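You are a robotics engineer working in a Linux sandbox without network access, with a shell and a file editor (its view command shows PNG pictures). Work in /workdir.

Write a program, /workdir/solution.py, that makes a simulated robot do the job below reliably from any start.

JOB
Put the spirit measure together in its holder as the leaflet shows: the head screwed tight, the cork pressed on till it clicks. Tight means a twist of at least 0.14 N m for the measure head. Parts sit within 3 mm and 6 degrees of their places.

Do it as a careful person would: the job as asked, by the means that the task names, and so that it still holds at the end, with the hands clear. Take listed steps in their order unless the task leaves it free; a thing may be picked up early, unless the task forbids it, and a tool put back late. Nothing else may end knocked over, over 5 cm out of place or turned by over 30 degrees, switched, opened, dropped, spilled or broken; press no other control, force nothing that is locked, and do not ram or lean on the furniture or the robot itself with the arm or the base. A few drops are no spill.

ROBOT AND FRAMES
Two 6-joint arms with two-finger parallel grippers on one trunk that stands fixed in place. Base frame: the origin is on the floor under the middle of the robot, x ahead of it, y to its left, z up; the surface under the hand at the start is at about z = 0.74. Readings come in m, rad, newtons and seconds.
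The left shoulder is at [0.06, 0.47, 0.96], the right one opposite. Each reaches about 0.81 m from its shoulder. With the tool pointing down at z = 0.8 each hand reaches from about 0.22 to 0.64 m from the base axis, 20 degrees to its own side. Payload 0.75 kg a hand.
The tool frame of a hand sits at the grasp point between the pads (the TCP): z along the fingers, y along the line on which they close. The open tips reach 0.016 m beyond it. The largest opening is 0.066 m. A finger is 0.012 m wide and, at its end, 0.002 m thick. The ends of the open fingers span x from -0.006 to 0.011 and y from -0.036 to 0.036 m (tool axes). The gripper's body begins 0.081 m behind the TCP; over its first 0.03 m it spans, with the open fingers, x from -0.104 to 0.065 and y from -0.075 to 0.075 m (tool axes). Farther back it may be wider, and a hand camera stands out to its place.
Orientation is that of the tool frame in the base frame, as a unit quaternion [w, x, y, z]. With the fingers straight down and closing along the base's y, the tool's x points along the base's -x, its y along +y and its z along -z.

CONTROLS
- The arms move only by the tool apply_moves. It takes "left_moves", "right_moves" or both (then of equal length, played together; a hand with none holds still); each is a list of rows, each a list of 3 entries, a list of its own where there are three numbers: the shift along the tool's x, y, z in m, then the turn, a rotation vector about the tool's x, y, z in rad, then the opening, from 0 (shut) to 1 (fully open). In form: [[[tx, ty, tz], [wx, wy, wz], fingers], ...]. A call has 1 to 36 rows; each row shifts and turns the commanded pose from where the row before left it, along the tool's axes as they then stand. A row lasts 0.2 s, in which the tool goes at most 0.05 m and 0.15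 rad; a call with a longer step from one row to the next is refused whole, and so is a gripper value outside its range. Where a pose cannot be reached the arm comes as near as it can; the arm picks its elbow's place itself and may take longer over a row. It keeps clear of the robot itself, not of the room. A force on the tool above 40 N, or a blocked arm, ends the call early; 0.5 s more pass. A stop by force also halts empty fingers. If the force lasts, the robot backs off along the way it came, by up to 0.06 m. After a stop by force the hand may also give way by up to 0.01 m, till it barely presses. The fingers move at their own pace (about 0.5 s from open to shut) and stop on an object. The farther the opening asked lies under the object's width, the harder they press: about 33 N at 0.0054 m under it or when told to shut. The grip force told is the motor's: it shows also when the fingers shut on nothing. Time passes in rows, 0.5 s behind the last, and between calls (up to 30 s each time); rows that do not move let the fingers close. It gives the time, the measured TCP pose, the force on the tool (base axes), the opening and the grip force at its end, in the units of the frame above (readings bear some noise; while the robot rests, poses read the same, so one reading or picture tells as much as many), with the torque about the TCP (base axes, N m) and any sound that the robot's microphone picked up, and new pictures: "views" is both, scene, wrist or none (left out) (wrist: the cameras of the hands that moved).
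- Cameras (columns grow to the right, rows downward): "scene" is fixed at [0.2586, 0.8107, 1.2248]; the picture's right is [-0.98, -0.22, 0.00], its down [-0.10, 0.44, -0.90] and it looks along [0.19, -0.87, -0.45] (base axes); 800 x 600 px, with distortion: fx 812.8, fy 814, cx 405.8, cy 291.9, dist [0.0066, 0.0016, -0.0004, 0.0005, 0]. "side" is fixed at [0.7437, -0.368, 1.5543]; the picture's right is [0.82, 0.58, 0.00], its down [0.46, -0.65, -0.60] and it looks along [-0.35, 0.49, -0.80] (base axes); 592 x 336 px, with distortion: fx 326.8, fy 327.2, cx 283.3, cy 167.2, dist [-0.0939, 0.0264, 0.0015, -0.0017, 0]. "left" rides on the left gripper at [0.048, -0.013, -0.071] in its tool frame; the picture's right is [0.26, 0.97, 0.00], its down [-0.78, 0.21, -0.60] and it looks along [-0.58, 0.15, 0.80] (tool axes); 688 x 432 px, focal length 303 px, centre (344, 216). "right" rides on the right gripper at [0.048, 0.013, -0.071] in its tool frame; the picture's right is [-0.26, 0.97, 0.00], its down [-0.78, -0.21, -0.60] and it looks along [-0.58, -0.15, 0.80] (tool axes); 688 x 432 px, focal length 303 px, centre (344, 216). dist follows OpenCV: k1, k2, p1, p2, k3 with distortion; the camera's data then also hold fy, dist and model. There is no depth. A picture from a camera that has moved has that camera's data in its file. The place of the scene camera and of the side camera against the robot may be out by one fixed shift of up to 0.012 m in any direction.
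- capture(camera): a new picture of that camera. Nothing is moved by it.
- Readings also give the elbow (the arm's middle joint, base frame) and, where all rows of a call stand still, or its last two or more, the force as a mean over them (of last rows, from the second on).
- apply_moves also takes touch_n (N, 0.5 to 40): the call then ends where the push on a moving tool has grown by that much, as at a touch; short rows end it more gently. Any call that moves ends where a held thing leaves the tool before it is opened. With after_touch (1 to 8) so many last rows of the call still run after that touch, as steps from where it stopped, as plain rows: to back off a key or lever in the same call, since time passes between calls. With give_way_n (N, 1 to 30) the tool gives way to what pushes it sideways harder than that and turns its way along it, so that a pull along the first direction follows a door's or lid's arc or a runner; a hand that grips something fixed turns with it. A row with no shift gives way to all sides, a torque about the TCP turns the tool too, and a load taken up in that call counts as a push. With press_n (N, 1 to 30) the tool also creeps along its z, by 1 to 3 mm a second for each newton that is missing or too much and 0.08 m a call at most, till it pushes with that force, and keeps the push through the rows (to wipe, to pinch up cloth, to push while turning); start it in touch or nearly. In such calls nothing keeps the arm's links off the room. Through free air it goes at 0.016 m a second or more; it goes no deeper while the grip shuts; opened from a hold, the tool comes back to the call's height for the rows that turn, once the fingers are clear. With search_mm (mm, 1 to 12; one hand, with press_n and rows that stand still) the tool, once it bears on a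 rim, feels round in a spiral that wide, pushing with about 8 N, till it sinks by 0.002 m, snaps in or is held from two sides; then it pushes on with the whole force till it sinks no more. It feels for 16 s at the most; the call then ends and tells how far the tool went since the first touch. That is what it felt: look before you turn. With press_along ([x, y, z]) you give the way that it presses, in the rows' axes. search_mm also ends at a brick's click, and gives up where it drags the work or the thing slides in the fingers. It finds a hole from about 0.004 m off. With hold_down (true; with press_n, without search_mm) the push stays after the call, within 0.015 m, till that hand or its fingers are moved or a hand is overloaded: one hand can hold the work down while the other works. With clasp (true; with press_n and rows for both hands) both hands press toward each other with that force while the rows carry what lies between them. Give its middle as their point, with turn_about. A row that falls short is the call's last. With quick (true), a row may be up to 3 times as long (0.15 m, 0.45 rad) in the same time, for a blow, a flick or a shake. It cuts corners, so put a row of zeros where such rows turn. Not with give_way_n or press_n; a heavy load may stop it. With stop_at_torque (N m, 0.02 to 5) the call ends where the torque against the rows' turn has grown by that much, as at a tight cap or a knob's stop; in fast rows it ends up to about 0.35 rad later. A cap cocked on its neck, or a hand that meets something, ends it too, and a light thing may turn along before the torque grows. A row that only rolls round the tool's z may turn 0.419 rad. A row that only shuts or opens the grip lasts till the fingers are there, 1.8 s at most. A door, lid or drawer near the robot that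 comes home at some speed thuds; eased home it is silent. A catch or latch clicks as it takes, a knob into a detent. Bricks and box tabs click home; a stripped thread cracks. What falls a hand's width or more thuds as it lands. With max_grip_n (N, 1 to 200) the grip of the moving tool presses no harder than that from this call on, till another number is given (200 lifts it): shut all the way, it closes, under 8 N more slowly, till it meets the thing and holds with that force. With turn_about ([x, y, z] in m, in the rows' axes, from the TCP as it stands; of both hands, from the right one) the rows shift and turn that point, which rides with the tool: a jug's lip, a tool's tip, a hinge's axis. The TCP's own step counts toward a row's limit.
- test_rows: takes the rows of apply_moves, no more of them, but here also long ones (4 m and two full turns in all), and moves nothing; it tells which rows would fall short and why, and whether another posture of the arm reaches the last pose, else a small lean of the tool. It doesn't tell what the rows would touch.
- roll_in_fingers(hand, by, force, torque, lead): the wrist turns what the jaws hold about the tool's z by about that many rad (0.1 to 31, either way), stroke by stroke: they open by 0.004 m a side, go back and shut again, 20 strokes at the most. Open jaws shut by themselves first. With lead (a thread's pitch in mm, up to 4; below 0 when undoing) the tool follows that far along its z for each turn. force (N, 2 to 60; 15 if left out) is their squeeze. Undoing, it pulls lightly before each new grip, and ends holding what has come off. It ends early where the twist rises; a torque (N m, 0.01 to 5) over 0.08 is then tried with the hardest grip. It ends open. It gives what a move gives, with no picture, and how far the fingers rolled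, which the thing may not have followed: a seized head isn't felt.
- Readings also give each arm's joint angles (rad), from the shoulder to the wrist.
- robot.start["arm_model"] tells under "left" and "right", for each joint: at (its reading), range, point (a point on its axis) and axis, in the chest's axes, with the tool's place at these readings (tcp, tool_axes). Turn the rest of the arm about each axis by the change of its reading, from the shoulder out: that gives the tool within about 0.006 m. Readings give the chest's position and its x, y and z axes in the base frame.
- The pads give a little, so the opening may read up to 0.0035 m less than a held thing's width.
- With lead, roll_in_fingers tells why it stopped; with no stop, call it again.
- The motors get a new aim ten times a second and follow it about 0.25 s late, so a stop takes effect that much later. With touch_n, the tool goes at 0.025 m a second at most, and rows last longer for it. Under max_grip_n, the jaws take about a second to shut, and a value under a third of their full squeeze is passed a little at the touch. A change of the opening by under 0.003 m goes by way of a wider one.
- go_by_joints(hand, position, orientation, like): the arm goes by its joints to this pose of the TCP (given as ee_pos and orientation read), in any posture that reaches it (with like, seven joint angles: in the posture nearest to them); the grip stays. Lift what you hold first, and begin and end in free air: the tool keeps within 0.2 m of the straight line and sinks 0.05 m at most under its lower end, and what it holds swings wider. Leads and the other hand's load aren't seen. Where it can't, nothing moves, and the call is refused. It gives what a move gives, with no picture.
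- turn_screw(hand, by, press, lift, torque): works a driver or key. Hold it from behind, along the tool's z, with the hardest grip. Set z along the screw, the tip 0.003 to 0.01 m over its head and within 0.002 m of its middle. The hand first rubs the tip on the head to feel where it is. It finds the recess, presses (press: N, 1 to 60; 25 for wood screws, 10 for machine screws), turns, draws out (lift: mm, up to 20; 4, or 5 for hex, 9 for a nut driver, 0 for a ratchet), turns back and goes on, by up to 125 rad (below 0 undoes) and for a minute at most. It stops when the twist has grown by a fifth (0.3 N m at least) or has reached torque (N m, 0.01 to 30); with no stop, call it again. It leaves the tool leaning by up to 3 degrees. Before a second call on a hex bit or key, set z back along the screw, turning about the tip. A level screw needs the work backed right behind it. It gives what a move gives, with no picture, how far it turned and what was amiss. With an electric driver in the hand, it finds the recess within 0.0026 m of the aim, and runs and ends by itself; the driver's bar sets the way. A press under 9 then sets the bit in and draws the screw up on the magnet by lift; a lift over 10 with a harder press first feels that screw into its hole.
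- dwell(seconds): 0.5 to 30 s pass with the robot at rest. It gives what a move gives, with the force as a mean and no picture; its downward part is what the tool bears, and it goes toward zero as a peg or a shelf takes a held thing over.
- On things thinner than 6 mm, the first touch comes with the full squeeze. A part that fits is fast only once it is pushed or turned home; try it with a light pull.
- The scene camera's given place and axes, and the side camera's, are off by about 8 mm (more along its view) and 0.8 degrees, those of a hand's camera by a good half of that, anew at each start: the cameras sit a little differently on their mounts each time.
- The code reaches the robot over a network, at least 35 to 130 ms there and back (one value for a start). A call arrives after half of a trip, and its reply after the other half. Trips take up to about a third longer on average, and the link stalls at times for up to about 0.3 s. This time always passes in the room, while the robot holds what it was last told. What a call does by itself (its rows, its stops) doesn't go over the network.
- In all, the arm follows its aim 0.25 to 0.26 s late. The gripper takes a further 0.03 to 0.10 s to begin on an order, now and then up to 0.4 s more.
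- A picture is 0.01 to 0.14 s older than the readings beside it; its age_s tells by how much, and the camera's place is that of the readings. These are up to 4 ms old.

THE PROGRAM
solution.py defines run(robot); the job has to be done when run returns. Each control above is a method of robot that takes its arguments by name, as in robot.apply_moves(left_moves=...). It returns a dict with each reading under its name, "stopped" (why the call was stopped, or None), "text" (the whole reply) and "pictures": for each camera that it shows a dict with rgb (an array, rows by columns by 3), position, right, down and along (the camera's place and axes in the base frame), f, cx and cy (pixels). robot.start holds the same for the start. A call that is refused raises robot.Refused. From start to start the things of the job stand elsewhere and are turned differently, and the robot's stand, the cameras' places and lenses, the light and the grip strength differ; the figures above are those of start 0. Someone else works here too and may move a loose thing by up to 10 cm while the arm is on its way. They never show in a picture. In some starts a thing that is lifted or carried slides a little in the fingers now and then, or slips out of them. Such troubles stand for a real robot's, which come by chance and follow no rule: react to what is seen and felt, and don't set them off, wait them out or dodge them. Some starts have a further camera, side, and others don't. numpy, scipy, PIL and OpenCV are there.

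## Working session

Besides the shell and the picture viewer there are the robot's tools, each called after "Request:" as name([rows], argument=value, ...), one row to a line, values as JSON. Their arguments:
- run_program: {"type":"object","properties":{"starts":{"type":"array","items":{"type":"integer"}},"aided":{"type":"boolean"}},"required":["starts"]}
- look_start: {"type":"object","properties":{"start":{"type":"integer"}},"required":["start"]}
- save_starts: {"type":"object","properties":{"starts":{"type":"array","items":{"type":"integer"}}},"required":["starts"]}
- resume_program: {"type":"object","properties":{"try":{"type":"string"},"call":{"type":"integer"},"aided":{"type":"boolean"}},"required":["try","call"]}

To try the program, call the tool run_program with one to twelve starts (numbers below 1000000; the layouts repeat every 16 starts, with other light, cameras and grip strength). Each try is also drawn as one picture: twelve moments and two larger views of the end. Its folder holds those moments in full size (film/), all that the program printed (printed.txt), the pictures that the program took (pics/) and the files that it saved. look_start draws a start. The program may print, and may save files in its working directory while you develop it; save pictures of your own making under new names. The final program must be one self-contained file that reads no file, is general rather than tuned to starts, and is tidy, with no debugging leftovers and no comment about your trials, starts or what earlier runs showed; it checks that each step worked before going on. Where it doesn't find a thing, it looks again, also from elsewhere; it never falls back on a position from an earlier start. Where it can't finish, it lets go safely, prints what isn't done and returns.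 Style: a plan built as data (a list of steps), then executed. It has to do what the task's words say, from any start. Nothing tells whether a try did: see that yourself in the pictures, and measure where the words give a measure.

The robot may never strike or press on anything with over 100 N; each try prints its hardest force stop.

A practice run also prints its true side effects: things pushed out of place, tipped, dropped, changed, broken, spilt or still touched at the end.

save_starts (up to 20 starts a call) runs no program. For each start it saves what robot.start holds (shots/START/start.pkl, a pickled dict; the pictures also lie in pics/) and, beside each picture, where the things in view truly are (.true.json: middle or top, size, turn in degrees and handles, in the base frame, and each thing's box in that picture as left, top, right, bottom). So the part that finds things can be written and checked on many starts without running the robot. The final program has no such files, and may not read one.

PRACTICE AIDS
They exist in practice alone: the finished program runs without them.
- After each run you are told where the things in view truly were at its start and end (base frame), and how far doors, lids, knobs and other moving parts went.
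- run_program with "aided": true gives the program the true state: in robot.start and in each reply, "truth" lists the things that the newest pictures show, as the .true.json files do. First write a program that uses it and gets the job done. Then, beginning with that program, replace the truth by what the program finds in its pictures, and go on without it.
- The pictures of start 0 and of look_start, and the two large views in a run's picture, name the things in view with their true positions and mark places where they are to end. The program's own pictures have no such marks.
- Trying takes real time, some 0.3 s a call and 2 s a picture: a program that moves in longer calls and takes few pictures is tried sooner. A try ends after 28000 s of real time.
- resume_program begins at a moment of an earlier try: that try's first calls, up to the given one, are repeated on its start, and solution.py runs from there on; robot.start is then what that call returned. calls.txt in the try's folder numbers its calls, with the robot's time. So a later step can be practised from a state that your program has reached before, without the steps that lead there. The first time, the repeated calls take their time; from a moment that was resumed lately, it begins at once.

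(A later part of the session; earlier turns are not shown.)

```bash
cd /workdir; cat src/85_actions.py
```

```text
# ---------------------------------------------------------------- taking and putting

TRIES = [(0, 0), (0, 0), (1, 0), (-1, 0), (0, 0.7), (0, -0.7), (2, 0), (-2, 0), (0.7, 0.7), (-0.7, -0.7), (0, 0)]


def take(cell, part, choice):
    """Go up to a part along the fingers, grip it and lift it."""
    arm, name, pads = choice.arm, part.name, pad_point(part)
    cell.park(arm.partner)
    cell.travel(arm, arm.joints_for(backed(cell.places[name] @ choice.grasp, BACK_OFF)), jaws_for(part))
    sight_up(cell, arm, name)
    arm.follow([arm.joints_for(backed(cell.places[name] @ choice.grasp, back)) for back in (0.056, 0.042, 0.03)])
    sight_up(cell, arm, name)
    tool = cell.places[name] @ choice.grasp
    arrived = arm.creep(apply(tool, pads), pads, tool[:3, 2], 0.9 * MM)
    if arrived:
        held = inverse(arm.tool) @ cell.places[name]
        arm.grip(0, part.squeeze)
    log("  grip", name, arrived, arm.width, arm.reply[arm.side + "_grip_force"])  #D
    if not arrived or abs(arm.width - part.width * MM) > 0.003:
        withdraw(arm, part)
        raise Lost(name, cell.places[name][:3, 3])
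    arm.load, arm.load_width = name, arm.width
    arm.held = shifted(held, [0, -apply(held, UP * part.grip * MM)[1], 0])
    del cell.places[name]
    arm.slide(arm.tool[:3, 3] + UP * 0.035, TCP)


def withdraw(arm, part):
    """Open the hand and draw it back along the fingers."""
    arm.load = None
    arm.grip(jaws_for(part))
    arm.slide(backed(arm.tool, BACK_OFF)[:3, 3], TCP, 0.012)


def square_tool(cell, arm, part, stay):
    """The tool's pose that has the held part square on its seat, turned as suits the arm; it would rather stay as it is."""
    seat = seat_of(cell, part)
    seen = seat[:3, :3].T @ (arm.tool @ arm.held)[:3, :3]
    now = np.arctan2(seen[1, 0] - seen[0, 1], seen[0, 0] + seen[1, 1])
    turns = np.array([0, np.pi]) if part.name == "body" else now + HEADINGS
    tools = [seat @ pose(about_z(turn)) @ inverse(arm.held) for turn in turns]
    rise = (part.clear - part.release) * MM + HOVER
    costs = np.array([strain(cell, arm, part, shifted(tool, UP * part.release * MM), rise, cell.built + ["table"], 0.6)
                      for tool in tools]) + stay * (np.abs(wrap(turns - now)) > 0.1)
    if not np.isfinite(costs.min()):
        raise BadGrip(f"the {part.name} sits badly in the hand")
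    return tools[costs.argmin()]


def height_of(cell, arm, part):
    """How far the held part is above its seat."""
    return (arm.tool @ arm.held - seat_of(cell, part))[2, 3]


def lift_to(cell, arm, part, height):
    """Raise the held part straight up to a height over its seat."""
    for _ in range(12):
        rest = height - height_of(cell, arm, part)
        if rest < 0.002:
            return
        arm.slide(apply(arm.tool, arm.held[:3, 3]) + UP * min(rest, 0.012), arm.held[:3, 3], 0.004)


def carry(cell, arm, part, stay):
    """Bring the held part to hang clear over its seat, and the other hand to watch it."""
    tool = shifted(square_tool(cell, arm, part, stay), UP * (part.clear * MM + HOVER))
    cell.travel(arm, arm.joints_for(tool))
    watch(cell, arm, part.name, tool @ arm.held)
    measure_load(cell, arm)


def line_up(cell, arm, part, height):
    """Hold the part square over its seat, at some height."""
    for k in range(6):
        tool = shifted(square_tool(cell, arm, part, 2.0), UP * height)
        distance, angle = apart(arm.tool, tool)
        askew = rotation_vector(tool[:3, :3] @ arm.tool[:3, :3].T)
        if distance < 0.005 and abs(askew[2]) < 0.01 and norm(askew[:2]) < 0.025:
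            break
        if angle > 0.4:
            lift_to(cell, arm, part, part.clear * MM + HOVER)
            carry(cell, arm, part, 2.0)
        else:
            arm.follow([arm.joints_for(between(arm.tool, tool, share)) for share in (0.5, 1)])
            if angle > 0.06:
                measure_load(cell, arm, 0.004, 0.12, 0.6)
    log("  line_up", k, askew.round(3), "tilt", round(np.arccos(-arm.tool[2, 2]), 2))  #D


def let_down(cell, arm, part, centre):
    """Lower the held part over a centre, until it is where it is let go or bears on something with a few newtons."""
    end = arm.held[:3, 3]
    arm.slide(apply(arm.tool, end) - UP * MM, end)
    slack, waited = arm.aim[2, 3] - height_of(cell, arm, part), 0
    trace = []  #D
    for _ in range(40):
        height, miss = height_of(cell, arm, part), (centre - apply(arm.tool, end)) * (1, 1, 0)
        spare = 0.008 - (slack + height - arm.aim[2, 3])
        trace.append(np.r_[-miss[:2], height, 0.008 - spare] * 1e3)  #D
        waited = waited + 1 if spare < MM else 0
        if height < (part.release + 1.5) * MM or waited > 4:
            break
        inside = height < (part.mouth - 3) * MM
        if inside:
            miss *= max(0, 1 - 0.8 * MM / (norm(miss) + 1e-9))
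        elif waited:
            miss += about_z(1.6 * waited)[:, 0] * MM
        arm.send([shifted(arm.aim, 0.7 * miss - UP * np.clip(spare, 0, (1.2 + inside) * MM))], free=False)
    log("  down", len(trace), " ".join("%.1f,%.1f,%.0f,%.0f" % tuple(t) for t in trace[::len(trace) // 7 + 1] + trace[-1:]))  #D


def insert(cell, arm, part):
    """Put the held part in, down to where it is let go. Where it meets the rim, lift it and try a little to the side."""
    seat, near = seat_of(cell, part)[:3, 3], (part.mouth + 8) * MM
    for attempt, offset in enumerate(TRIES):
        line_up(cell, arm, part, near if attempt else part.clear * MM + HOVER)
        sideways = arm.tool[:3, 1]
        centre = seat + np.array(offset) * MM @ np.array([np.cross(sideways, UP), sideways])
        if height_of(cell, arm, part) < near + 0.004 or arm.creep(centre + UP * near, arm.held[:3, 3], -UP, 1.2 * MM):
            measure_load(cell, arm, 0.004, 0.12, 0.6)
            arm.creep(centre + UP * (part.mouth + 3.5) * MM, arm.held[:3, 3], -UP, 0.7 * MM)
            if part.release >= part.mouth:
                for _ in range(2):
                    measure_load(cell, arm, 0.003, 0.06, 0.6)
                    arm.settle(centre + UP * part.mouth * MM, arm.held[:3, 3], 0.25 * MM)
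                audit(cell, part.name, arm.tool @ arm.held, cell.robot.capture(camera=arm.side))  #D
                return
            let_down(cell, arm, part, centre)
            if height_of(cell, arm, part) < (part.mouth - 4) * MM:
                measure_load(cell, arm, 0.006, 0.3, 0.3)
            log("  in", np.round((arm.tool @ arm.held - seat_of(cell, part))[:3, 3] * 1e3, 1), "axis", (arm.tool @ arm.held)[:2, 2].round(2), "t", arm.reply["time"])  #D
            if height_of(cell, arm, part) < (part.mouth - 3) * MM and lean_of(arm.tool @ arm.held) < 0.15:
                return
        lift_to(cell, arm, part, near)
        measure_load(cell, arm, trust=0.6)
    raise BadGrip(f"the {part.name} does not go in")


def put_down(cell, arm):
    """Stand the held part on a free place of the table, or lay it there if the hand cannot hold it upright."""
    part, here = PARTS[arm.load], arm.tool[:3, 3]
    spots = [standing(*spot) for spot in lattice(np.arange(0.32, 0.58, 0.04), span(0.32, 0.04))]
    spots.sort(key=lambda spot: 0.1 * norm(spot[:3, 3] - here) - min(0.08, cell.distance(spot[None, :3, 3] + UP * 0.02, ["table"])))
    for held in (arm.held, inverse(grasp_of(part, 0, 0.3))):
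        tools = [spot @ pose(about_z(turn)) @ inverse(held) for spot in spots[:12] for turn in HEADINGS[::2]]
        costs = [strain(cell, arm, part, tool, 0.03, ["table"], 0.6) for tool in tools]
        if min(costs) < np.inf:
            break
    tool = tools[np.argmin(costs)]
    lowest = min(apply(tool @ arm.held, cloud)[:, 2].min() for cloud in SHAPES[part.name].clouds)
    tool = shifted(tool, UP * max(0, TABLE - lowest))
    cell.travel(arm, arm.joints_for(shifted(tool, UP * 0.035)))
    arm.follow([arm.joints_for(shifted(tool, UP * height)) for height in (0.025, 0.015)])
    arm.creep(apply(tool, arm.held[:3, 3]) - UP * 1.5 * MM, arm.held[:3, 3], -UP, 0.002)
    place = arm.tool @ arm.held
    log("PUT DOWN", part.name, place[:3, 3], place[:2, 2])  #D
    cell.places[part.name] = standing(*place[:2, 3], bearing(place[:3, 0]))
    withdraw(arm, part)


def persist(cell, attempt, failure):
    """Repeat an attempt until it succeeds, looking for any part that gets lost on the way."""
    for _ in range(5):
        try:
            if attempt():
                return
        except Lost as lost:
            log("LOST", lost.name)  #D
            find_again(cell, lost.name, lost.near)
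    raise Trouble(failure)


def clear_holder(cell):
    """Set aside whatever stands where the body is to go."""
    def attempt():
        for part in PARTS.values():
            if part.name != "body" and over_holder(cell, cell.places[part.name]):
                choice = choose(cell, part, cell.places[part.name], (0.02, 0))
                take(cell, part, choice)
                put_down(cell, choice.arm)
        return True

    persist(cell, attempt, "the holder cannot be cleared")


def is_seated(cell, part, frame):
    off = (frame - seat_of(cell, part))[:3, 3]
    return norm(off[:2]) < 0.004 and off[2] < part.proud * MM and lean_of(frame) < 0.2


def bring(cell, part):
    """Take a part from where it is and put it in, down to where it is let go. Gives the arm, or None after a bad grip."""
    choice = choose(cell, part, seat_of(cell, part), (part.release * MM, part.clear * MM))
    arm = choice.arm
    log("FIT", part.name, arm.side, round(choice.cost, 2), "tilt", round(np.arccos(-choice.grasp[2, 2]), 2), "t", arm.reply["time"])  #D
    take(cell, part, choice)
    if over_holder(cell, arm.tool @ arm.held):
        lift_to(cell, arm, part, part.clear * MM + HOVER)
    try:
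        carry(cell, arm, part, 0.0)
        insert(cell, arm, part)
        return arm
    except BadGrip as trouble:
        log("BAD GRIP", trouble)  #D
        lift_to(cell, arm, part, part.clear * MM + HOVER)
        put_down(cell, arm)
        return None


def let_go(cell, arm, part):
    """Let go of a part at the assembly, and see where it comes to rest: None if it doesn't show."""
    cell.places[part.name] = arm.tool @ arm.held
    withdraw(arm, part)
    frame = measure_seated(cell, part)
    if frame is None and part.name != "spring":
        watch(cell, arm, part.name, shifted(seat_of(cell, part), UP * 0.01))
        frame = measure_seated(cell, part)
    log("SEATED", None if frame is None else (np.round((frame - seat_of(cell, part))[:3, 3] * 1e3, 1), round(lean_of(frame), 2)))  #D
    return frame


def fit_part(cell, part):
    """Put a part in its place, over again until it is seen to sit there; the spring sinks out of sight."""
    def attempt():
        arm = bring(cell, part)
        if arm is None:
            return False
        frame = let_go(cell, arm, part)
        if frame is not None and not is_seated(cell, part, frame):
            cell.places[part.name] = frame
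            return False
        cell.places[part.name] = frame if part.name in ("body", "head") and frame is not None else seat_of(cell, part)
        cell.built.append(part.name)
        return True

    persist(cell, attempt, f"the {part.name} does not stay in its place")
```

```bash
cd /workdir; cat src/87_fasten.py src/95_job.py dev/hooks.py dev/tail2.py build.py
```

```text
# ---------------------------------------------------------------- screwing and pressing

TIGHT = 0.2
STROKE_STEP = 0.09


def steer(arm, goal, gain):
    """The commanded pose, corrected toward a pose of the tool in all but its height."""
    turn = rotation_vector(goal[:3, :3] @ arm.tool[:3, :3].T)
    return shifted(turned(arm.aim, gain * turn), gain * (goal - arm.tool)[:3, 3] * (1, 1, 0))


def press_home(cell, arm, part):
    """Press the held part straight down, ever harder, until it clicks."""
    goal, start, clicked = arm.tool, arm.force, False
    for count in range(1, 25):
        arm.send([arm.pushing(steer(arm, goal, 0.6), arm.held[:3, 3], -UP * 1.5)], free=False)
        clicked = "click" in arm.reply["text"]
        log("  press", count, np.round((arm.tool - goal)[:3, 3] * 1e3, 1), round(height_of(cell, arm, part) * 1e3, 1), arm.force - start, "lead", (arm.lead * 1e3).round(), arm.reply["stopped"], notes(arm.reply))  #D
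        if clicked or arm.reply["stopped"] or (arm.force - start)[2] > 32:
            break
    arm.send([between(arm.aim, forward(arm.q + DROOP), share) for share in (0.3, 0.6, 1)], free=False)
    return clicked


def press_on(cell, part):
    """Put a part on and press it, over again until it has clicked."""
    def attempt():
        arm = bring(cell, part)
        if arm is None:
            return False
        clicked = press_home(cell, arm, part)
        frame = let_go(cell, arm, part)
        cell.places[part.name] = seat_of(cell, part) if frame is None else frame
        log("CLICKED", clicked); clicked = True  #D
        return clicked

    persist(cell, attempt, f"the {part.name} does not click")
    cell.built.append(part.name)


def stroke_plan(cell, part):
    """The arm and the tool's poses, in the part's frame, for the longest clockwise stroke round the seated part."""
    best, place = (-np.inf, None, None), cell.places[part.name]
    for arm in cell.arms:
        for tilt in TILTS[:5]:
            costs = np.array([strain(cell, arm, part, place @ grasp_of(part, heading, tilt), 0.01, cell.built) for heading in HEADINGS])
            for first, count in lattice(np.arange(36), np.arange(4, 11)).astype(int):
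                worth = 0.2 * count - costs[(first - np.arange(count + 1)) % 36].max() - tilt
                if worth > best[0]:
                    headings = HEADINGS[first] - np.arange(0, count * HEADINGS[1], STROKE_STEP)
                    best = worth, arm, [grasp_of(part, heading, tilt) for heading in headings]
    if best[1] is None:
        raise Trouble(f"the {part.name} cannot be turned")
    return best[1:]


def screw_tight(cell, part):
    """Turn the seated part clockwise, stroke by stroke, until it is tight."""
    arm, grasps = stroke_plan(cell, part)
    pads = pad_point(part)
    log("SCREW", arm.side, len(grasps), "tilt", round(np.arccos(-grasps[0][2, 2]), 2), "t", arm.reply["time"])  #D
    cell.park(arm.partner)
    cell.travel(arm, arm.joints_for(backed(cell.places[part.name] @ grasps[0], BACK_OFF)), OPENING)
    arm.follow([arm.joints_for(backed(cell.places[part.name] @ grasps[0], back)) for back in (0.056, 0.042, 0.03)])
    sight_up(cell, arm, part.name)
    place = cell.places[part.name]
    total = 0  #D
    arm.grip(OPENING)
    for stroke in range(20):
        tool = place @ grasps[0]
        arm.creep(apply(tool, pads), pads, tool[:3, 2], 1.2 * MM)
        arm.send([arm.aim], jaws=0, free=False)
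        start = arm.tool
        t0 = arm.reply["time"]  #D
        log("  stroke", stroke, "w", arm.width, "m", arm.reply[arm.side + "_moment"][2], end=" ")  #D
        free = arm.follow([arm.joints_for(shifted(place @ grasp, -UP * 0.003)) for grasp in grasps], free=False, stop_at_torque=TIGHT)
        turn = -rotation_vector(arm.tool[:3, :3] @ start[:3, :3].T)[2]
        total += turn  #D
        log("turn %.2f %.2f dt %.1f" % (turn, total, arm.reply["time"] - t0), "w", arm.width, "m", arm.reply[arm.side + "_moment"][2], "f", arm.force, "off", np.round((apply(arm.tool, pads) - apply(tool, pads)) * 1e3, 1), notes(arm.reply))  #D
        slipped = arm.width < (part.width - 3) * MM
        arm.send([arm.aim], jaws=OPENING, free=False)
        audit(cell, part.name, place, cell.robot.capture(camera=arm.side))  #D
        if slipped or (not free and turn < 0.3):
            break
        back = [grasps[min(round(turn / STROKE_STEP * share), len(grasps) - 1)] for share in np.linspace(1, 0, int(turn / 0.12) + 2)[1:]]
        arm.follow([arm.joints_for(place @ grasp) for grasp in back])
    withdraw(arm, part)
    watch(cell, arm, part.name, place)
    frame = measure_seated(cell, part)
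    log("SCREWED", None if frame is None else np.round((frame - seat_of(cell, part))[:3, 3] * 1e3, 1))  #D
    if frame is None:
        raise Trouble(f"the {part.name} is not to be seen on the body")
    cell.places[part.name] = frame
# ---------------------------------------------------------------- the job

BODY = Part("body", 78, 4, 17.1, 200, "holder", 8, 0, 11, 14, 4)
SPRING = Part("spring", 16.5, 11, 10.5, 20, "body", 46, 40, 48, 48, 20)
PLUNGER = Part("plunger", 38, 9, 10.6, 200, "body", 55, 14, 27, 39, 5)
SEAL = Part("seal", 2.5, 12.5, 40.5, 3, "body", 46, 48, 48, 55, 38)
CHAMBER = Part("chamber", 26, 6, 40.5, 20, "body", 50.5, -0.5, 5, 50, 3.5)
HEAD = Part("head", 15, 6, 49.8, 200, "body", 85, 0, 9, 16, 4.5)
CORK = Part("cork", 13, 10, 23, 200, "head", 26, 3, 25, 25, 3)
PARTS = {part.name: part for part in (BODY, SPRING, PLUNGER, SEAL, CHAMBER, HEAD, CORK)}

PLAN = [
    ("find the holder and the parts", survey),
    ("clear the holder", clear_holder),
    ("stand the body in the holder", fit_part, BODY),
    ("drop the spring in", fit_part, SPRING),
    ("put the plunger in", fit_part, PLUNGER),
    ("lay the seal in", fit_part, SEAL),
    ("put the chamber on", fit_part, CHAMBER),
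    ("put the head on", fit_part, HEAD),
    ("screw the head tight", screw_tight, HEAD),
    ("press the cork on", press_on, CORK),
]


def leave(cell):
    """Put down what a hand still holds, and take both hands clear."""
    for arm in cell.arms:
        try:
            if arm.load:
                if over_holder(cell, arm.tool @ arm.held):
                    lift_to(cell, arm, PARTS[arm.load], PARTS[arm.load].clear * MM + HOVER)
                put_down(cell, arm)
            elif arm.jaws == 0:
                withdraw(arm, HEAD)
            cell.park(arm)
        except Exception as trouble:
            log(traceback.format_exc())  #D
            print(f"The {arm.side} hand stays where it is: {trouble}.")


def run(robot):
    cell = Cell(robot)
    cell = begin(robot)  #D
    for number, (_, action, *arguments) in enumerate(PLAN):
        if checkpoint(cell, number): continue  #D
        try:
            action(cell, *arguments)
        except Exception as trouble:
            log(traceback.format_exc())  #D
            print(f"Stopped: {trouble}. Not done: {'; '.join(step[0] for step in PLAN[number:])}.")
            break
    else:
        print("The measure is put together.")
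        checkpoint(cell, len(PLAN)); probe(cell)  #D
    leave(cell)
    print("t", cell.arms[0].reply["time"], "cpu", round(time.process_time()))  #D
# ---- dev hooks (text is appended to the program)
import sys,time,os,pickle,traceback; sys.path.insert(0,'/workdir/dev')
import rec,snap
np.set_printoptions(precision=4,suppress=True,linewidth=250)
_LOG=[None]; _K=[0]
def notes(r): return [l[:150] for l in r['text'].split('\n') if l and not l.startswith(('left_','right_','chest','time','truth')) and 'joints allow' not in l]
def log(*a,**k):
    if _LOG[0] is None: _LOG[0]=open('log.txt','w')
    print(*a,file=_LOG[0],flush=True,**k)
def keep(tag,cell,**kw):
    if tag in('overlay','anchors'): return
    _K[0]+=1; os.makedirs('keep',exist_ok=True)
    snap.dump(dict(kw,cell=cell,n=getattr(cell.robot,'n',0),time=cell.arms[0].reply['time']),f"keep/{_K[0]:03d}_{tag}_{kw.get('name','')}.pkl")
def begin(robot,source=None):
    """a fresh cell, or the checkpoint of an earlier try"""
    t=robot.start['time']; robot=rec.Recorder(robot)
    variant()
    if t<1: return Cell(robot)
    D=snap.checkpoint(t,robot.start,globals()); cell=D['cell']; cell.robot=robot
    for a in cell.arms: a.robot=robot; a.read(robot.start)
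    _FIRST[0]=D['step']; return cell
_FIRST=[0]
def checkpoint(cell,step):
    if step<=_FIRST[0]: return step<_FIRST[0]
    cell.arms[0].read(cell.robot.dwell(seconds=0.5)); cell.arms[1].read(cell.arms[0].reply); r=cell.arms[0].reply
    keep('check',cell,name=str(step),step=step); log('CHECK step',step,'call',cell.robot.n,'t',r['time'],'cpu',round(time.process_time()))

def audit(cell,name,frame,r):
    T={t['name'].split()[-1]:t for t in r.get('truth') or [] if isinstance(t,dict)} if not isinstance(r.get('truth'),dict) else {t['name'].split()[-1]:t for t in r['truth']['things']}
    if name in T:
        t=T[name]; e=(middle(name,frame)-t['centre'])*1e3; b=(middle('body',cell.places['body'])-T['body']['centre'])*1e3 if 'body' in T and 'body' in cell.built else 0*e
        log('   TRUE',name,t['centre'],t['yaw'],t['tilt'],'err',e.round(1),'body err',b.round(1),T.get('body',{}).get('tilt'))
import dataclasses
def claim():
    os.makedirs('/tmp/claims',exist_ok=True); run=os.path.basename(os.getcwd())[:3]
    for k in range(99):
        try: os.close(os.open(f'/tmp/claims/{run}_{k}',os.O_CREAT|os.O_EXCL)); return k
        except FileExistsError: pass
    return 0
def variant():
    k=claim(); log('VARIANT',k)
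    if k%2:
        PARTS['seal']=dataclasses.replace(SEAL,release=30); PLAN[5]=PLAN[5][:2]+(PARTS['seal'],)
def probe(cell):
    """tighten further in small steps, to see the twist that was reached and the margin"""
    part=HEAD; arm,grasps=stroke_plan(cell,part); pads=pad_point(part); place=cell.places['head']; g=grasps[len(grasps)//4]
    cell.park(arm.partner); cell.travel(arm,arm.joints_for(backed(place@g,BACK_OFF)),OPENING)
    arm.follow([arm.joints_for(backed(place@g,b)) for b in (.056,.042,.03)]); tool=place@g
    arm.creep(apply(tool,pads),pads,tool[:3,2],1.2*MM); arm.send([arm.aim],jaws=0,free=False); start=arm.tool; c=apply(arm.tool,pads)
    for k in range(36):
        arm.send([turned(arm.aim,-UP*(.01 if k<20 else .025),apply(arm.aim,pads)+arm.shoulder*0)],free=False)
        log('  probe',k,'turn %.3f'%-rotation_vector(arm.tool[:3,:3]@start[:3,:3].T)[2],'m',arm.reply[arm.side+'_moment'],'f',arm.force,'w',arm.width,'off',np.round((apply(arm.tool,pads)-c)*1e3,1),'lead',(arm.lead*1e3).round(),notes(arm.reply))
        if k%5==0: audit(cell,'head',place,cell.robot.capture(camera=arm.side))
        if arm.width<.047 or arm.reply['stopped']: break
    withdraw(arm,part)
import glob,sys,re
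parts=[open(f).read().strip('\n') for f in sorted(glob.glob('/workdir/src/*.py'))]
text='\n\n\n'.join(parts)+'\n'
hooks='''

def log(*a,**k): pass
def notes(r): pass
def audit(*a): pass
def keep(*a,**k): pass
'''
open('/workdir/dev/lib.py','w').write(text+hooks)
if len(sys.argv)>1:
    if sys.argv[1]!='final': text+='\n\n'+open('/workdir/dev/hooks.py').read()+'\n\n'+open(sys.argv[1]).read()
    else: text=''.join(l for l in text.splitlines(True) if not l.rstrip().endswith('#D'))
    open('/workdir/solution.py','w').write(text)
print(len(text.split('\n')),'lines')
```

```bash
cd /workdir; cat src/50_cell.py src/75_survey.py src/40_shapes.py; cat dev/rec.py dev/t9.py
```

```text
# ---------------------------------------------------------------- the work cell

PLATFORM_FRONT, PLATFORM_TOP = 0.19, 0.84
TALLEST = 0.1
NEAREST_LEAFLET = 0.6
LEAFLET_NORMAL = unit(np.array([-265.0, 0, 193.0]))
ARM_GAP = 0.045


def standing(x, y, yaw=0.0, height=0.0):
    return pose(about_z(yaw), (x, y, TABLE + height))


class Cell:
    """The two arms, what is known to stand where, and moves that keep clear of it all."""

    def __init__(self, robot):
        self.robot = robot
        self.arms = left, right = [Arm(robot, side) for side in SIDES]
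        left.partner, right.partner = right, left
        self.places = {}
        self.built = ["holder"]
        self.surveyed = False
        self.random = np.random.default_rng(0)

    def picture(self, camera, shot=None):
        shot = shot or self.robot.capture(camera=camera)["pictures"][camera]
        picture = Picture(shot)
        for arm in self.arms:
            q = arm.q
            if arm.side == camera:
                picture.arm, q = arm, backward(shifted(picture.pose @ inverse(arm.mount), -arm.shoulder))
            picture.postures[arm] = q, arm.width
        return picture.update()

    def distance(self, points, ignore=()):
        """How near points come to the furniture and to the things on it."""
        x, _, z = points.T
        nearest = np.maximum(x - PLATFORM_FRONT, z - PLATFORM_TOP).min()
        if "table" not in ignore:
            nearest = min(nearest, z.min() - TABLE - (0 if self.surveyed else TALLEST))
        if not self.surveyed:
            nearest = min(nearest, ((points - (NEAREST_LEAFLET, 0, TABLE)) @ LEAFLET_NORMAL).min())
        for name, frame in self.places.items():
            if name == "leaflet":
                local = apply(inverse(frame), points)
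                gaps = np.c_[local @ LEAFLET_NORMAL, np.abs(local[:, 1]) - 0.215, local[:, 2] - 0.27]
                nearest = min(nearest, gaps.max(1).min())
            elif name not in ignore:
                near = points[np.linalg.norm(points - frame[:3, 3], axis=1) < nearest + 0.11]
                if len(near):
                    nearest = min(nearest, SHAPES[name].distance(apply(inverse(frame), near)).min())
        return float(nearest)

    def hand_points(self, arm, tool):
        return apply(tool, hand_cloud(arm.side, round(max(arm.width, arm.jaws) / MM)))

    def arm_points(self, arm, q):
        tool = arm.tool_at(q)
        points = [self.hand_points(arm, tool), limb_hulls(arm, q)[:, 4:].reshape(-1, 3)]
        return np.vstack(points + ([apply(tool @ arm.held, cloud) for cloud in SHAPES[arm.load].clouds] if arm.load else []))

    def room(self, arm, q, partner):
        """The clearance of a whole arm and its load; `partner` is a tree of the other arm's points."""
        points = self.arm_points(arm, q)
        return min(self.distance(points), partner.query(points, distance_upper_bound=0.15)[0].min() - ARM_GAP)

    def partner_tree(self, arm):
        return cKDTree(self.arm_points(arm.partner, arm.partner.q))

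    def home(self, arm):
        sign = np.sign(arm.shoulder[1])
        return arm.joints_for(pose(pointing(-0.3 * sign, 0.3), (0.36, 0.45 * sign, 1.02)))

    def routes(self, arm, goal):
        """Ways to joint angles, each a list of stations, the plain ones first."""
        def raised(q, by):
            return np.clip(arm.joints_for(shifted(arm.tool_at(q), by)), LOWEST, HIGHEST)

        yield [goal]
        for height in (0.04, 0.08, 0.13):
            ends = [raised(q, UP * height) for q in (arm.q, goal)]
            yield from ([ends[1], goal], [ends[0], goal], ends + [goal])
        for _ in range(60):
            ends = [raised(q, self.random.uniform((-0.05, -0.04, 0), (0.02, 0.04, 0.12))) for q in (arm.q, goal)]
            middle = (ends[0] + ends[1]) / 2
            yield [ends[0], middle + self.random.uniform() * (self.home(arm) - middle), ends[1], goal]

    def path(self, arm, goal):
        """Joint angles along a way that is clear, the more so the farther it is from its ends."""
        partner = self.partner_tree(arm)
        ends = [(arm.tool_at(q)[:3, 3], self.room(arm, q, partner)) for q in (arm.q, goal)]

        def clear(q):
            here = arm.tool_at(q)[:3, 3]
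            needed = min([0.03] + [room - 3 * MM + 0.15 * norm(here - end) for end, room in ends])
            return self.room(arm, q, partner) > needed

        for stations in self.routes(arm, goal):
            path = []
            for a, b in zip([arm.q] + stations, stations):
                distance, angle = apart(forward(a), forward(b))
                count = int(max(distance / 0.033, angle / 0.12, np.abs(b - a).max() / 0.12)) + 1
                path += [a + (b - a) * (k + 1) / count for k in range(count)]
            if all(clear((a + b) / 2) and clear(b) for a, b in zip([arm.q] + path, path)):
                return path
        return None

    def travel(self, arm, goal, jaws=None):
        """Take an arm to joint angles, sending the other one home if it is in the way."""
        arm.jaws = arm.jaws if jaws is None else jaws
        for _ in range(3):
            path = self.room(arm, goal, self.partner_tree(arm)) > 0 and self.path(arm, goal)
            if not path:
                self.park(arm.partner)
                path = self.path(arm, goal)
            if not path:
                raise Trouble(f"the {arm.side} arm finds no clear way")
            if arm.follow(path) and apart(arm.tool, arm.tool_at(goal))[0] < 0.01:
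                return
        raise Trouble(f"the {arm.side} arm does not get where it should")

    def park(self, arm):
        if np.abs(arm.q - self.home(arm)).max() > 0.1:
            arm.follow(self.path(arm, self.home(arm)) or [arm.q])

    def viewpoints(self, arm, target, distances, count=150, tilts=(0, 1.0), spread=0.0):
        """Joint angles with room to spare at which the camera has a point in view, clear of the fingers."""
        camera, partner = arm.camera_in_tool(), self.partner_tree(arm)
        for _ in range(count):
            ray = unit(np.array([spread * self.random.uniform(-1, 1), -0.36, 1]))
            turn = pointing(bearing(target - arm.shoulder) + self.random.uniform(-1.5, 1.5), self.random.uniform(*tilts))
            turn = turn @ about_z(spread * self.random.uniform(-2, 2))
            q = arm.joints_for(pose(turn, target - turn @ apply(camera, ray * self.random.uniform(*distances))))
            if leeway(q) > 0.03 and self.room(arm, q, partner) > 0.03:
                yield q
# ---------------------------------------------------------------- looking round

SEARCH_ORDER = ("leaflet", "board", "seal", "cork", "head", "plunger", "chamber", "body", "spring")
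TILES = lattice(np.arange(0.3, 0.75, 0.1), np.arange(-0.45, 0.5, 0.1))
LEAFLET_TILES = lattice([0.62, 0.72], span(0.3, 0.1))
FOUND = 0.3


def view_quality(picture, camera, spots):
    """How well a camera at some pose, as hampered as in the picture, would show some spots."""
    seen = apply(inverse(camera), spots)
    shown = picture.shows(seen) & picture.shows(seen + 0.025 * camera[2, :3])
    return shown * np.clip((0.6 - np.linalg.norm(seen, axis=1)) / 0.25, 0, 1)


def look_around(cell, tiles, pictures, most):
    """Take up to so many more pictures with each hand, until all the tiles have been seen well."""
    spots = (tiles[:, None] + lattice([-0.025, 0.025], [-0.025, 0.025])).reshape(-1, 2)
    spots = np.c_[spots, np.full(len(spots), TABLE)]
    coverage = sum((view_quality(picture, picture.pose, spots) for picture in pictures), np.zeros(len(spots)))
    for arm in sorted(cell.arms, key=lambda arm: norm(arm.tool[:2, 3] - tiles.mean(0))):
        own = (spots[:, 1] * np.sign(arm.shoulder[1]) > -0.05) | (len(tiles) < len(TILES))
        for _ in range(most):
            wanted = own * np.clip(2.5 - coverage, 0, None) ** 2
            if wanted.mean() < 0.15:
                break
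            cell.park(arm.partner)
            targets = spots[cell.random.choice(len(spots), 12, p=wanted / wanted.sum())]
            options = [q for target in targets for q in cell.viewpoints(arm, target, (0.22, 0.38), 25, (-0.3, 0.7))]
            q = max(options, default=None,
                    key=lambda q: wanted @ view_quality(arm.view, arm.camera_at(q), spots) / (6 + np.abs(q - arm.q).max()))
            if q is not None:
                cell.travel(arm, q, OPENING)
                pictures = pictures + [cell.picture(arm.side)]
                coverage += view_quality(pictures[-1], pictures[-1].pose, spots)
    return pictures


def survey(cell):
    """Calibrate the arms and find everything on the table."""
    calibration = Calibration(cell)
    calibration.run()
    for arm in cell.arms:
        arm.view = calibration.views_of(arm)[-1]
    pictures = look_around(cell, TILES, [], 5)
    for name in SEARCH_ORDER:
        tiles = LEAFLET_TILES if name == "leaflet" else TILES
        score, frame = search(name, upright_rests(name), tiles, pictures, cell.places)
        log("search", name, score)  #D
        if score > FOUND:
            cell.places[name] = frame
    for name in cell.places:
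        if name != "leaflet":
            calibration.add_landmark(name, pictures)
    calibration.solve()
    cell.surveyed = True
    for name in RADIUS:
        if name not in cell.places:
            find_again(cell, name, None)


def rests(name):
    """The ways in which a part can rest on the table, by kind."""
    lying = {"body": (0.009, 0.3), "spring": (0.0057, 0), "plunger": (0.0058, 0), "chamber": (0.021, 0), "cork": (0.0125, 0)}
    kinds = [upright_rests(name)]
    if name in lying:
        height, lean = lying[name]
        flat = pose(about_y(np.pi / 2 - lean), UP * height) @ pose(None, -UP * HEIGHT[name] / 2 * (lean == 0))
        kinds.append([pose(about_z(turn)) @ flat for turn in np.arange(18) * np.pi / 9])
    return kinds


def find_again(cell, name, near):
    """Look for a part that isn't where it was thought to be: round that place first, then all over the table."""
    cell.places.pop(name, None)
    around = [] if near is None else [near[:2] + lattice(span(0.1, 0.1), span(0.1, 0.1))]
    for tiles in around + [TILES, TILES]:
        cell.surveyed = False
        try:
            pictures = look_around(cell, tiles, [], 3 if len(tiles) < len(TILES) else 5)
        finally:
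            cell.surveyed = True
        results = [search(name, kind, tiles, pictures, cell.places) for kind in rests(name)]
        score, frame = max(results, key=lambda pair: pair[0])
        log("find again", name, [r[0] for r in results], None if frame is None else frame[:3, 2:].T)  #D
        if score > FOUND:
            cell.places[name] = frame
            return
    raise Trouble(f"the {name} is not to be seen")
# ---------------------------------------------------------------- what things look like

def rectangle(a, b, z):
    corners = [(-a, -b, z), (a, -b, z), (a, b, z), (-a, b, z)]
    return list(zip(corners, corners[1:] + corners[:1]))


def block_lines(a, b, bottom, top):
    return rectangle(a, b, bottom) + rectangle(a, b, top) + [(p, p[:2] + (top,)) for p, _ in rectangle(a, b, bottom)]


def walls(a, b, bottom, top):
    return [(p, q, p[:2] + (top,)) for p, q in rectangle(a, b, bottom)]


def lid(a, b, z):
    return [((-a, -b, z), (a, -b, z), (-a, b, z))]


def coil(radius, bottom, top, turns):
    """Points along a spring's wire, which has a flat turn at each end."""
    t = np.arange(-0.9, turns + 0.9, 1 / 64)
    return np.c_[radius * np.cos(2 * np.pi * t), radius * np.sin(2 * np.pi * t), np.interp(t, [0, turns], [bottom, top])]


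def finger_edges(sign):
    lines = [((7.5, 0, 17.1), (-0.5, 0, 17.1)), ((-2.1, 0.1, 15.1), (-26, 6.8, -50)), ((8.6, 2.6, 16), (14.3, 15, -12.5))]
    return Shape(lines=np.multiply(lines, [1, sign, 1]))


FINGER_EDGES = {sign: finger_edges(sign) for sign in (-1, 1)}
FINGER_SECTIONS = [(17, -1.5, 8.5, 0, 2.2), (2, -7, 11.5, 1.5, 8.7), (-14, -13, 15, 3, 15.7), (-30, -19, 19, 4.5, 23),
                   (-41, -23, 27, 5.5, 29), (-54, -28, 29, 7, 33), (-70, -32, 22, 9, 35)]
HAND_BOXES = [((-33, 23), (-75, 75), (-101, -69)), ((-108, -30), (-23, 23), (-142, -102)),
              ((-36, 30), (-28, 28), (-215, -101))]

SHAPES = {
    "holder": Shape(
        lines=rectangle(28.7, 53.7, 7.6) + block_lines(14.5, 37.5, 8, 20) + rectangle(9.5, 32.5, 18) + rectangle(9.5, 32.5, 8),
        faces=lid(28.7, 53.7, 7.6) + walls(14.5, 37.5, 8, 20) + walls(11.5, 34.5, 8, 20) + walls(9.5, 32.5, 8, 18),
        solids=[(29, 54, 0, 9), (14.5, 37.5, 0, 20)]),
    "board": Shape(
        lines=rectangle(99.7, 34.7, 7.7), faces=lid(99.7, 34.7, 7.7), solids=[(100, 35, 0, 8), (72, 8, 0, 21)]),
    "leaflet": Shape(
        lines=[((0, -210, 0), (0, 210, 0)), ((193, -210, 265), (193, 210, 265)),
               ((0, -210, 0), (193, -210, 265)), ((0, 210, 0), (193, 210, 265))],
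        faces=[((0, -210, 0), (0, 210, 0), (193, -210, 265))]),
    "body": Shape(
        profile=[(5.8, 10), (5.8, 24), (24, 40), (24, 55), (22.5, 55), (21.7, 46), (9, 46), (9, 93.6), (7.6, 93.6), (7, 46)],
        rings=[(24.1, 40.2), (24, 55), (22.5, 55.2), (9, 93.6), (7.6, 93.7)], sides=[(24.1, 40, 24.1, 55), (9, 56, 9, 93.6)],
        lines=block_lines(9, 32, 0, 10), faces=lid(9, 32, 10) + walls(9, 32, 0, 10),
        solids=[(9, 32, 0, 10), (24, 26, 56), (9, 0, 94)]),
    "spring": Shape(
        rings=[(5.6, 0.3), (5.6, 21.7)], sides=[(5.5, 0, 5.5, 22)], solids=[(5.8, 0, 22)]),
    "coil": Shape(wires=[coil(5.1, 0.6, 21.4, 5.5)]),
    "plunger": Shape(
        profile=[(0, 0), (2.6, 0), (2.6, 12), (5.8, 14), (5.8, 45), (5.1, 45.6), (0, 45.6)],
        rings=[(2.5, 0.1), (5.8, 14), (5.1, 45.6)], sides=[(2.7, 0, 2.7, 12), (5.85, 14, 5.85, 45)],
        solids=[(2.6, 0, 13), (5.8, 13, 46)]),
    "seal": Shape(
        profile=[(9.7, 0.4), (20.5, 0.4), (20.6, 4.6), (9.7, 4.5), (9.7, 0.4)],
        rings=[(20.5, 0.4), (20.7, 4.8), (9.7, 4.5), (9.7, 0.4)], sides=[(20.6, 0.4, 20.6, 4.8)], solids=[(21, 0, 5)]),
    "chamber": Shape(
        rings=[(21, 0.2), (21, 35.8), (17.8, 35.8)], sides=[(21, 0, 21, 36)], solids=[(21, 0, 36)]),
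    "head": Shape(
        profile=[(0, 0.7), (25, 0.7), (25.3, 6), (25.3, 21), (25, 23.5), (23, 25.6), (6.6, 25.6), (6.6, 49.5), (5.2, 51), (0, 51)],
        rings=[(25, 0.7), (25, 23.5), (23.1, 25.6), (6.7, 49.5), (5.2, 51)], sides=[(25.4, 6, 25.4, 21), (6.7, 26, 6.7, 49.5)],
        solids=[(25.5, 0, 26), (6.5, 0, 51)]),
    "cork": Shape(
        profile=[(6.9, 0), (12.3, 0), (12.3, 9), (9.8, 24), (6.9, 24), (6.9, 0)],
        rings=[(12.3, 0.1), (9.8, 24), (6.9, 24)], sides=[(12.3, 0, 12.3, 9), (12.3, 9, 9.8, 24)], solids=[(12.5, 0, 24)]),
}

# Where a thing's colour shows (radius, height), its brightness, warmth and greenness as logarithms, and their spread.
TINTS = {
    "board": ((26, 8), (5.35, 0.07, 0), (0.4, 0.2, 0.1)),
    "spring": ((2, 11), (4.5, -0.05, 0), (0.6, 0.18, 0.1)),
    "plunger": ((2, 30), (4.2, 0.65, 0.27), (0.8, 0.35, 0.12)),
    "seal": ((15.5, 4), (4.4, 1.2, -0.48), (0.7, 0.4, 0.2)),
    "chamber": ((10, 18), (4.65, -0.25, 0), (0.7, 0.35, 0.15)),
    "head": ((14, 14), (3.4, 0, -0.03), (0.6, 0.25, 0.15)),
    "cork": ((8, 9), (4.4, 0.6, 0.05), (0.6, 0.25, 0.1)),
}
RADIUS = {"body": 0.02, "spring": 0.006, "plunger": 0.006, "seal": 0.021, "chamber": 0.021, "head": 0.025, "cork": 0.012}
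HEIGHT = {name: max(solid[-1] for solid in SHAPES[name].solids) for name in RADIUS}
PEG_SPACING, PEG_HEIGHT = 0.061, 0.018


def hand_hulls(side, jaws):
    """The hand as convex pieces, each given by eight corners in the tool's frame."""
    rims = [lattice(section[1:3], np.add(section[3:], jaws / MM / 2), section[:1]) for section in FINGER_SECTIONS]
    fingers = [np.vstack(pair) * [1, sign, 1] for sign in (-1, 1) for pair in zip(rims, rims[1:])]
    camera = ((38, 66), (-29, -1) if side == "left" else (1, 29), (-98, -67))
    boxes = [np.vstack([lattice(x, y, [end]) for end in z]) for x, y, z in HAND_BOXES + [camera]]
    return np.array(fingers + boxes) * MM


def fill(hull, spacing):
    """Points on the surface of a convex piece."""
    cube = hull.reshape(2, 2, 2, 3)
    lengths = [np.linalg.norm(np.diff(cube, axis=k), axis=-1).max() for k in range(3)]
    steps = lattice(*[np.linspace(0, 1, int(length / spacing) + 2) for length in lengths])
    steps = steps[(steps % 1 == 0).any(1)]
    a, b, c = np.stack([1 - steps, steps], -1).transpose(1, 0, 2)
    return np.einsum("ni,nj,nk,ijkd->nd", a, b, c, cube)


@functools.lru_cache(maxsize=None)
def hand_cloud(side, jaws_mm):
    hulls = hand_hulls(side, jaws_mm * MM)
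    return np.vstack([fill(hull, 0.024 if hull[:, 2].max() < -0.1 else 0.013) for hull in hulls])


def limb_hulls(arm, q):
    """The upper arm and the forearm as convex pieces in the room."""
    elbow, wrist, _ = links(q + arm.errors[:6])
    sideways, hulls = about_z(q[0] + arm.errors[0])[:, 1], []
    for a, b in ((0 * elbow, elbow), (elbow, wrist)):
        rim = lattice([-0.035, 0.035], [-0.04, 0.04]) @ np.array([np.cross(sideways, unit(b - a)), sideways])
        ends = [rim + a + (b - a) * k / 6 for k in range(7)]
        hulls += [np.vstack(pair) for pair in zip(ends, ends[1:])]
    return apply(shifted(twist(arm.errors[6:12]), arm.shoulder), np.array(hulls))
"""dev only: record every call of a try, replay it offline"""
import pickle, copy, os, time, numpy as np, cv2
def check(kw):
    for k in ('left_moves','right_moves'):
        if k in kw:
            A=np.array([np.r_[r[0],r[1],r[2]] for r in kw[k]],float)
            if not (np.isfinite(A).all() and 1<=len(A)<=36 and np.linalg.norm(A[:,:3],axis=1).max()<=.05 and np.linalg.norm(A[:,3:6],axis=1).max()<=.15 and A[:,6].min()>=0 and A[:,6].max()<=1): raise SystemExit(f'bad rows {A}')
class Recorder:
    def __init__(s, robot):
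        import resource
        try: resource.setrlimit(resource.RLIMIT_CPU,(900,900)); resource.setrlimit(resource.RLIMIT_DATA,(int(2.5e9),)*2)
        except Exception: pass
        s.robot=robot; s.Refused=robot.Refused; s.f=open('rec.pkl','wb'); s.n=0; s.far=0; s.t0=time.time(); s.start=robot.start; s.put('start',{},robot.start)
    def put(s,name,kw,r):
        if isinstance(r,dict):
            r=dict(r)
            if 'pictures' in r: r['pictures']={k:dict(p,rgb=cv2.imencode('.png',p['rgb'],[cv2.IMWRITE_PNG_COMPRESSION,1])[1]) for k,p in r['pictures'].items()}
        pickle.dump((name,kw,r),s.f); s.f.flush()
    def note(s,tag,**kw): s.put('note',kw,tag)
    def __getattr__(s,name):
        def call(**kw):
            s.n+=1; check(kw)
            if s.n>1500 or s.far>12 or time.time()-s.t0>3600 or time.process_time()>700: raise SystemExit('dev limit')
            try: r=getattr(s.robot,name)(**kw)
            except s.Refused as e: s.put(name,kw,'REFUSED '+str(e)); raise
            s.last=r; s.put(name,kw,r); s.far+='out of reach' in r.get('text',''); return r
        return call
def unpack(r):
    if isinstance(r,dict) and 'pictures' in r:
        r=dict(r); r['pictures']={k:dict(p,rgb=cv2.imdecode(p['rgb'],1)) for k,p in r['pictures'].items()}
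    return r
def load(run):
    import glob
    d=run if os.path.isdir(str(run)) else sorted(glob.glob(f'/workdir/runs/{int(run):03d}_*'))[0]
    out=[]
    with open(d+'/rec.pkl','rb') as f:
        while True:
            try: out.append(pickle.load(f))
            except (EOFError,pickle.UnpicklingError): return out
class End(BaseException): pass
class Replay:
    class Refused(Exception): pass
    def __init__(s,run,stop=None):
        s.log=[e for e in load(run) if e[0]!='note']; s.start=unpack(s.log[0][2]); s.n=0; s.stop=stop or len(s.log)
    def note(s,*a,**k): pass
    def __getattr__(s,name):
        def call(**kw):
            s.n+=1
            if s.n>=min(s.stop,len(s.log)): raise End('end of record')
            n,k,r=s.log[s.n]
            if n!=name or k.keys()!=kw.keys() or k.get('camera')!=kw.get('camera'): raise End(f'diverged at {s.n}: {n} {list(k)} / {name} {list(kw)}')
            if isinstance(r,str): raise s.Refused(r)
            return unpack(r)
        return call
from dv import *
import mock,sys,os,snap
sys.path.insert(0,'/workdir'); import solution as S
os.makedirs('/tmp/m%s'%sys.argv[1],exist_ok=True); os.chdir('/tmp/m%s'%sys.argv[1])
s=int(sys.argv[1]); m=mock.Mock(s); D=pickle.load(open(f'/tmp/surv{s}.pkl','rb'))
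cap=m.capture
def capture(camera):
    r=cap(camera)
    if camera in SIDES:
        T=shifted(forward(m.q[camera]),m.A[camera].shoulder)@m.A[camera].mount
        r['pictures']={camera:dict(r['pictures'][camera],position=T[:3,3],right=T[:3,0],down=T[:3,1],along=T[:3,2])}
    return r
m.capture=capture; m.dwell=lambda seconds:m.reply()
am=m.apply_moves; W=[0]
def apply_moves(**kw):
    am(**kw)
    for k in SIDES: m.w[k]=max(m.w[k],W[0])
    return m.reply()
m.apply_moves=apply_moves
def survey(cell):
    cell.places=dict(D['places']); cell.surveyed=True
    for a,e in zip(cell.arms,D['errors']): a.errors=e; a.view=cell.picture(a.side)
S.PLAN[0]=(S.PLAN[0][0],survey); S.SHOWN=-1
su,ob=S.sight_up,S.observe
def sight_up(cell,arm,name):
    p=cell.places[name]; su(cell,arm,name); cell.places[name]=p; W[0]=S.PARTS[name].width*MM
def observe(cell,name,guesses,shifts,pictures):
    P=dict(cell.places); t=time.time(); ob(cell,name,guesses,shifts,pictures); S.log('  cpu',round(time.time()-t,1)); cell.places=P; return guesses[0],1
S.sight_up,S.observe=sight_up,observe
S.Cell.robot=None; S.run(m); print(m.calls,m.rows)
```

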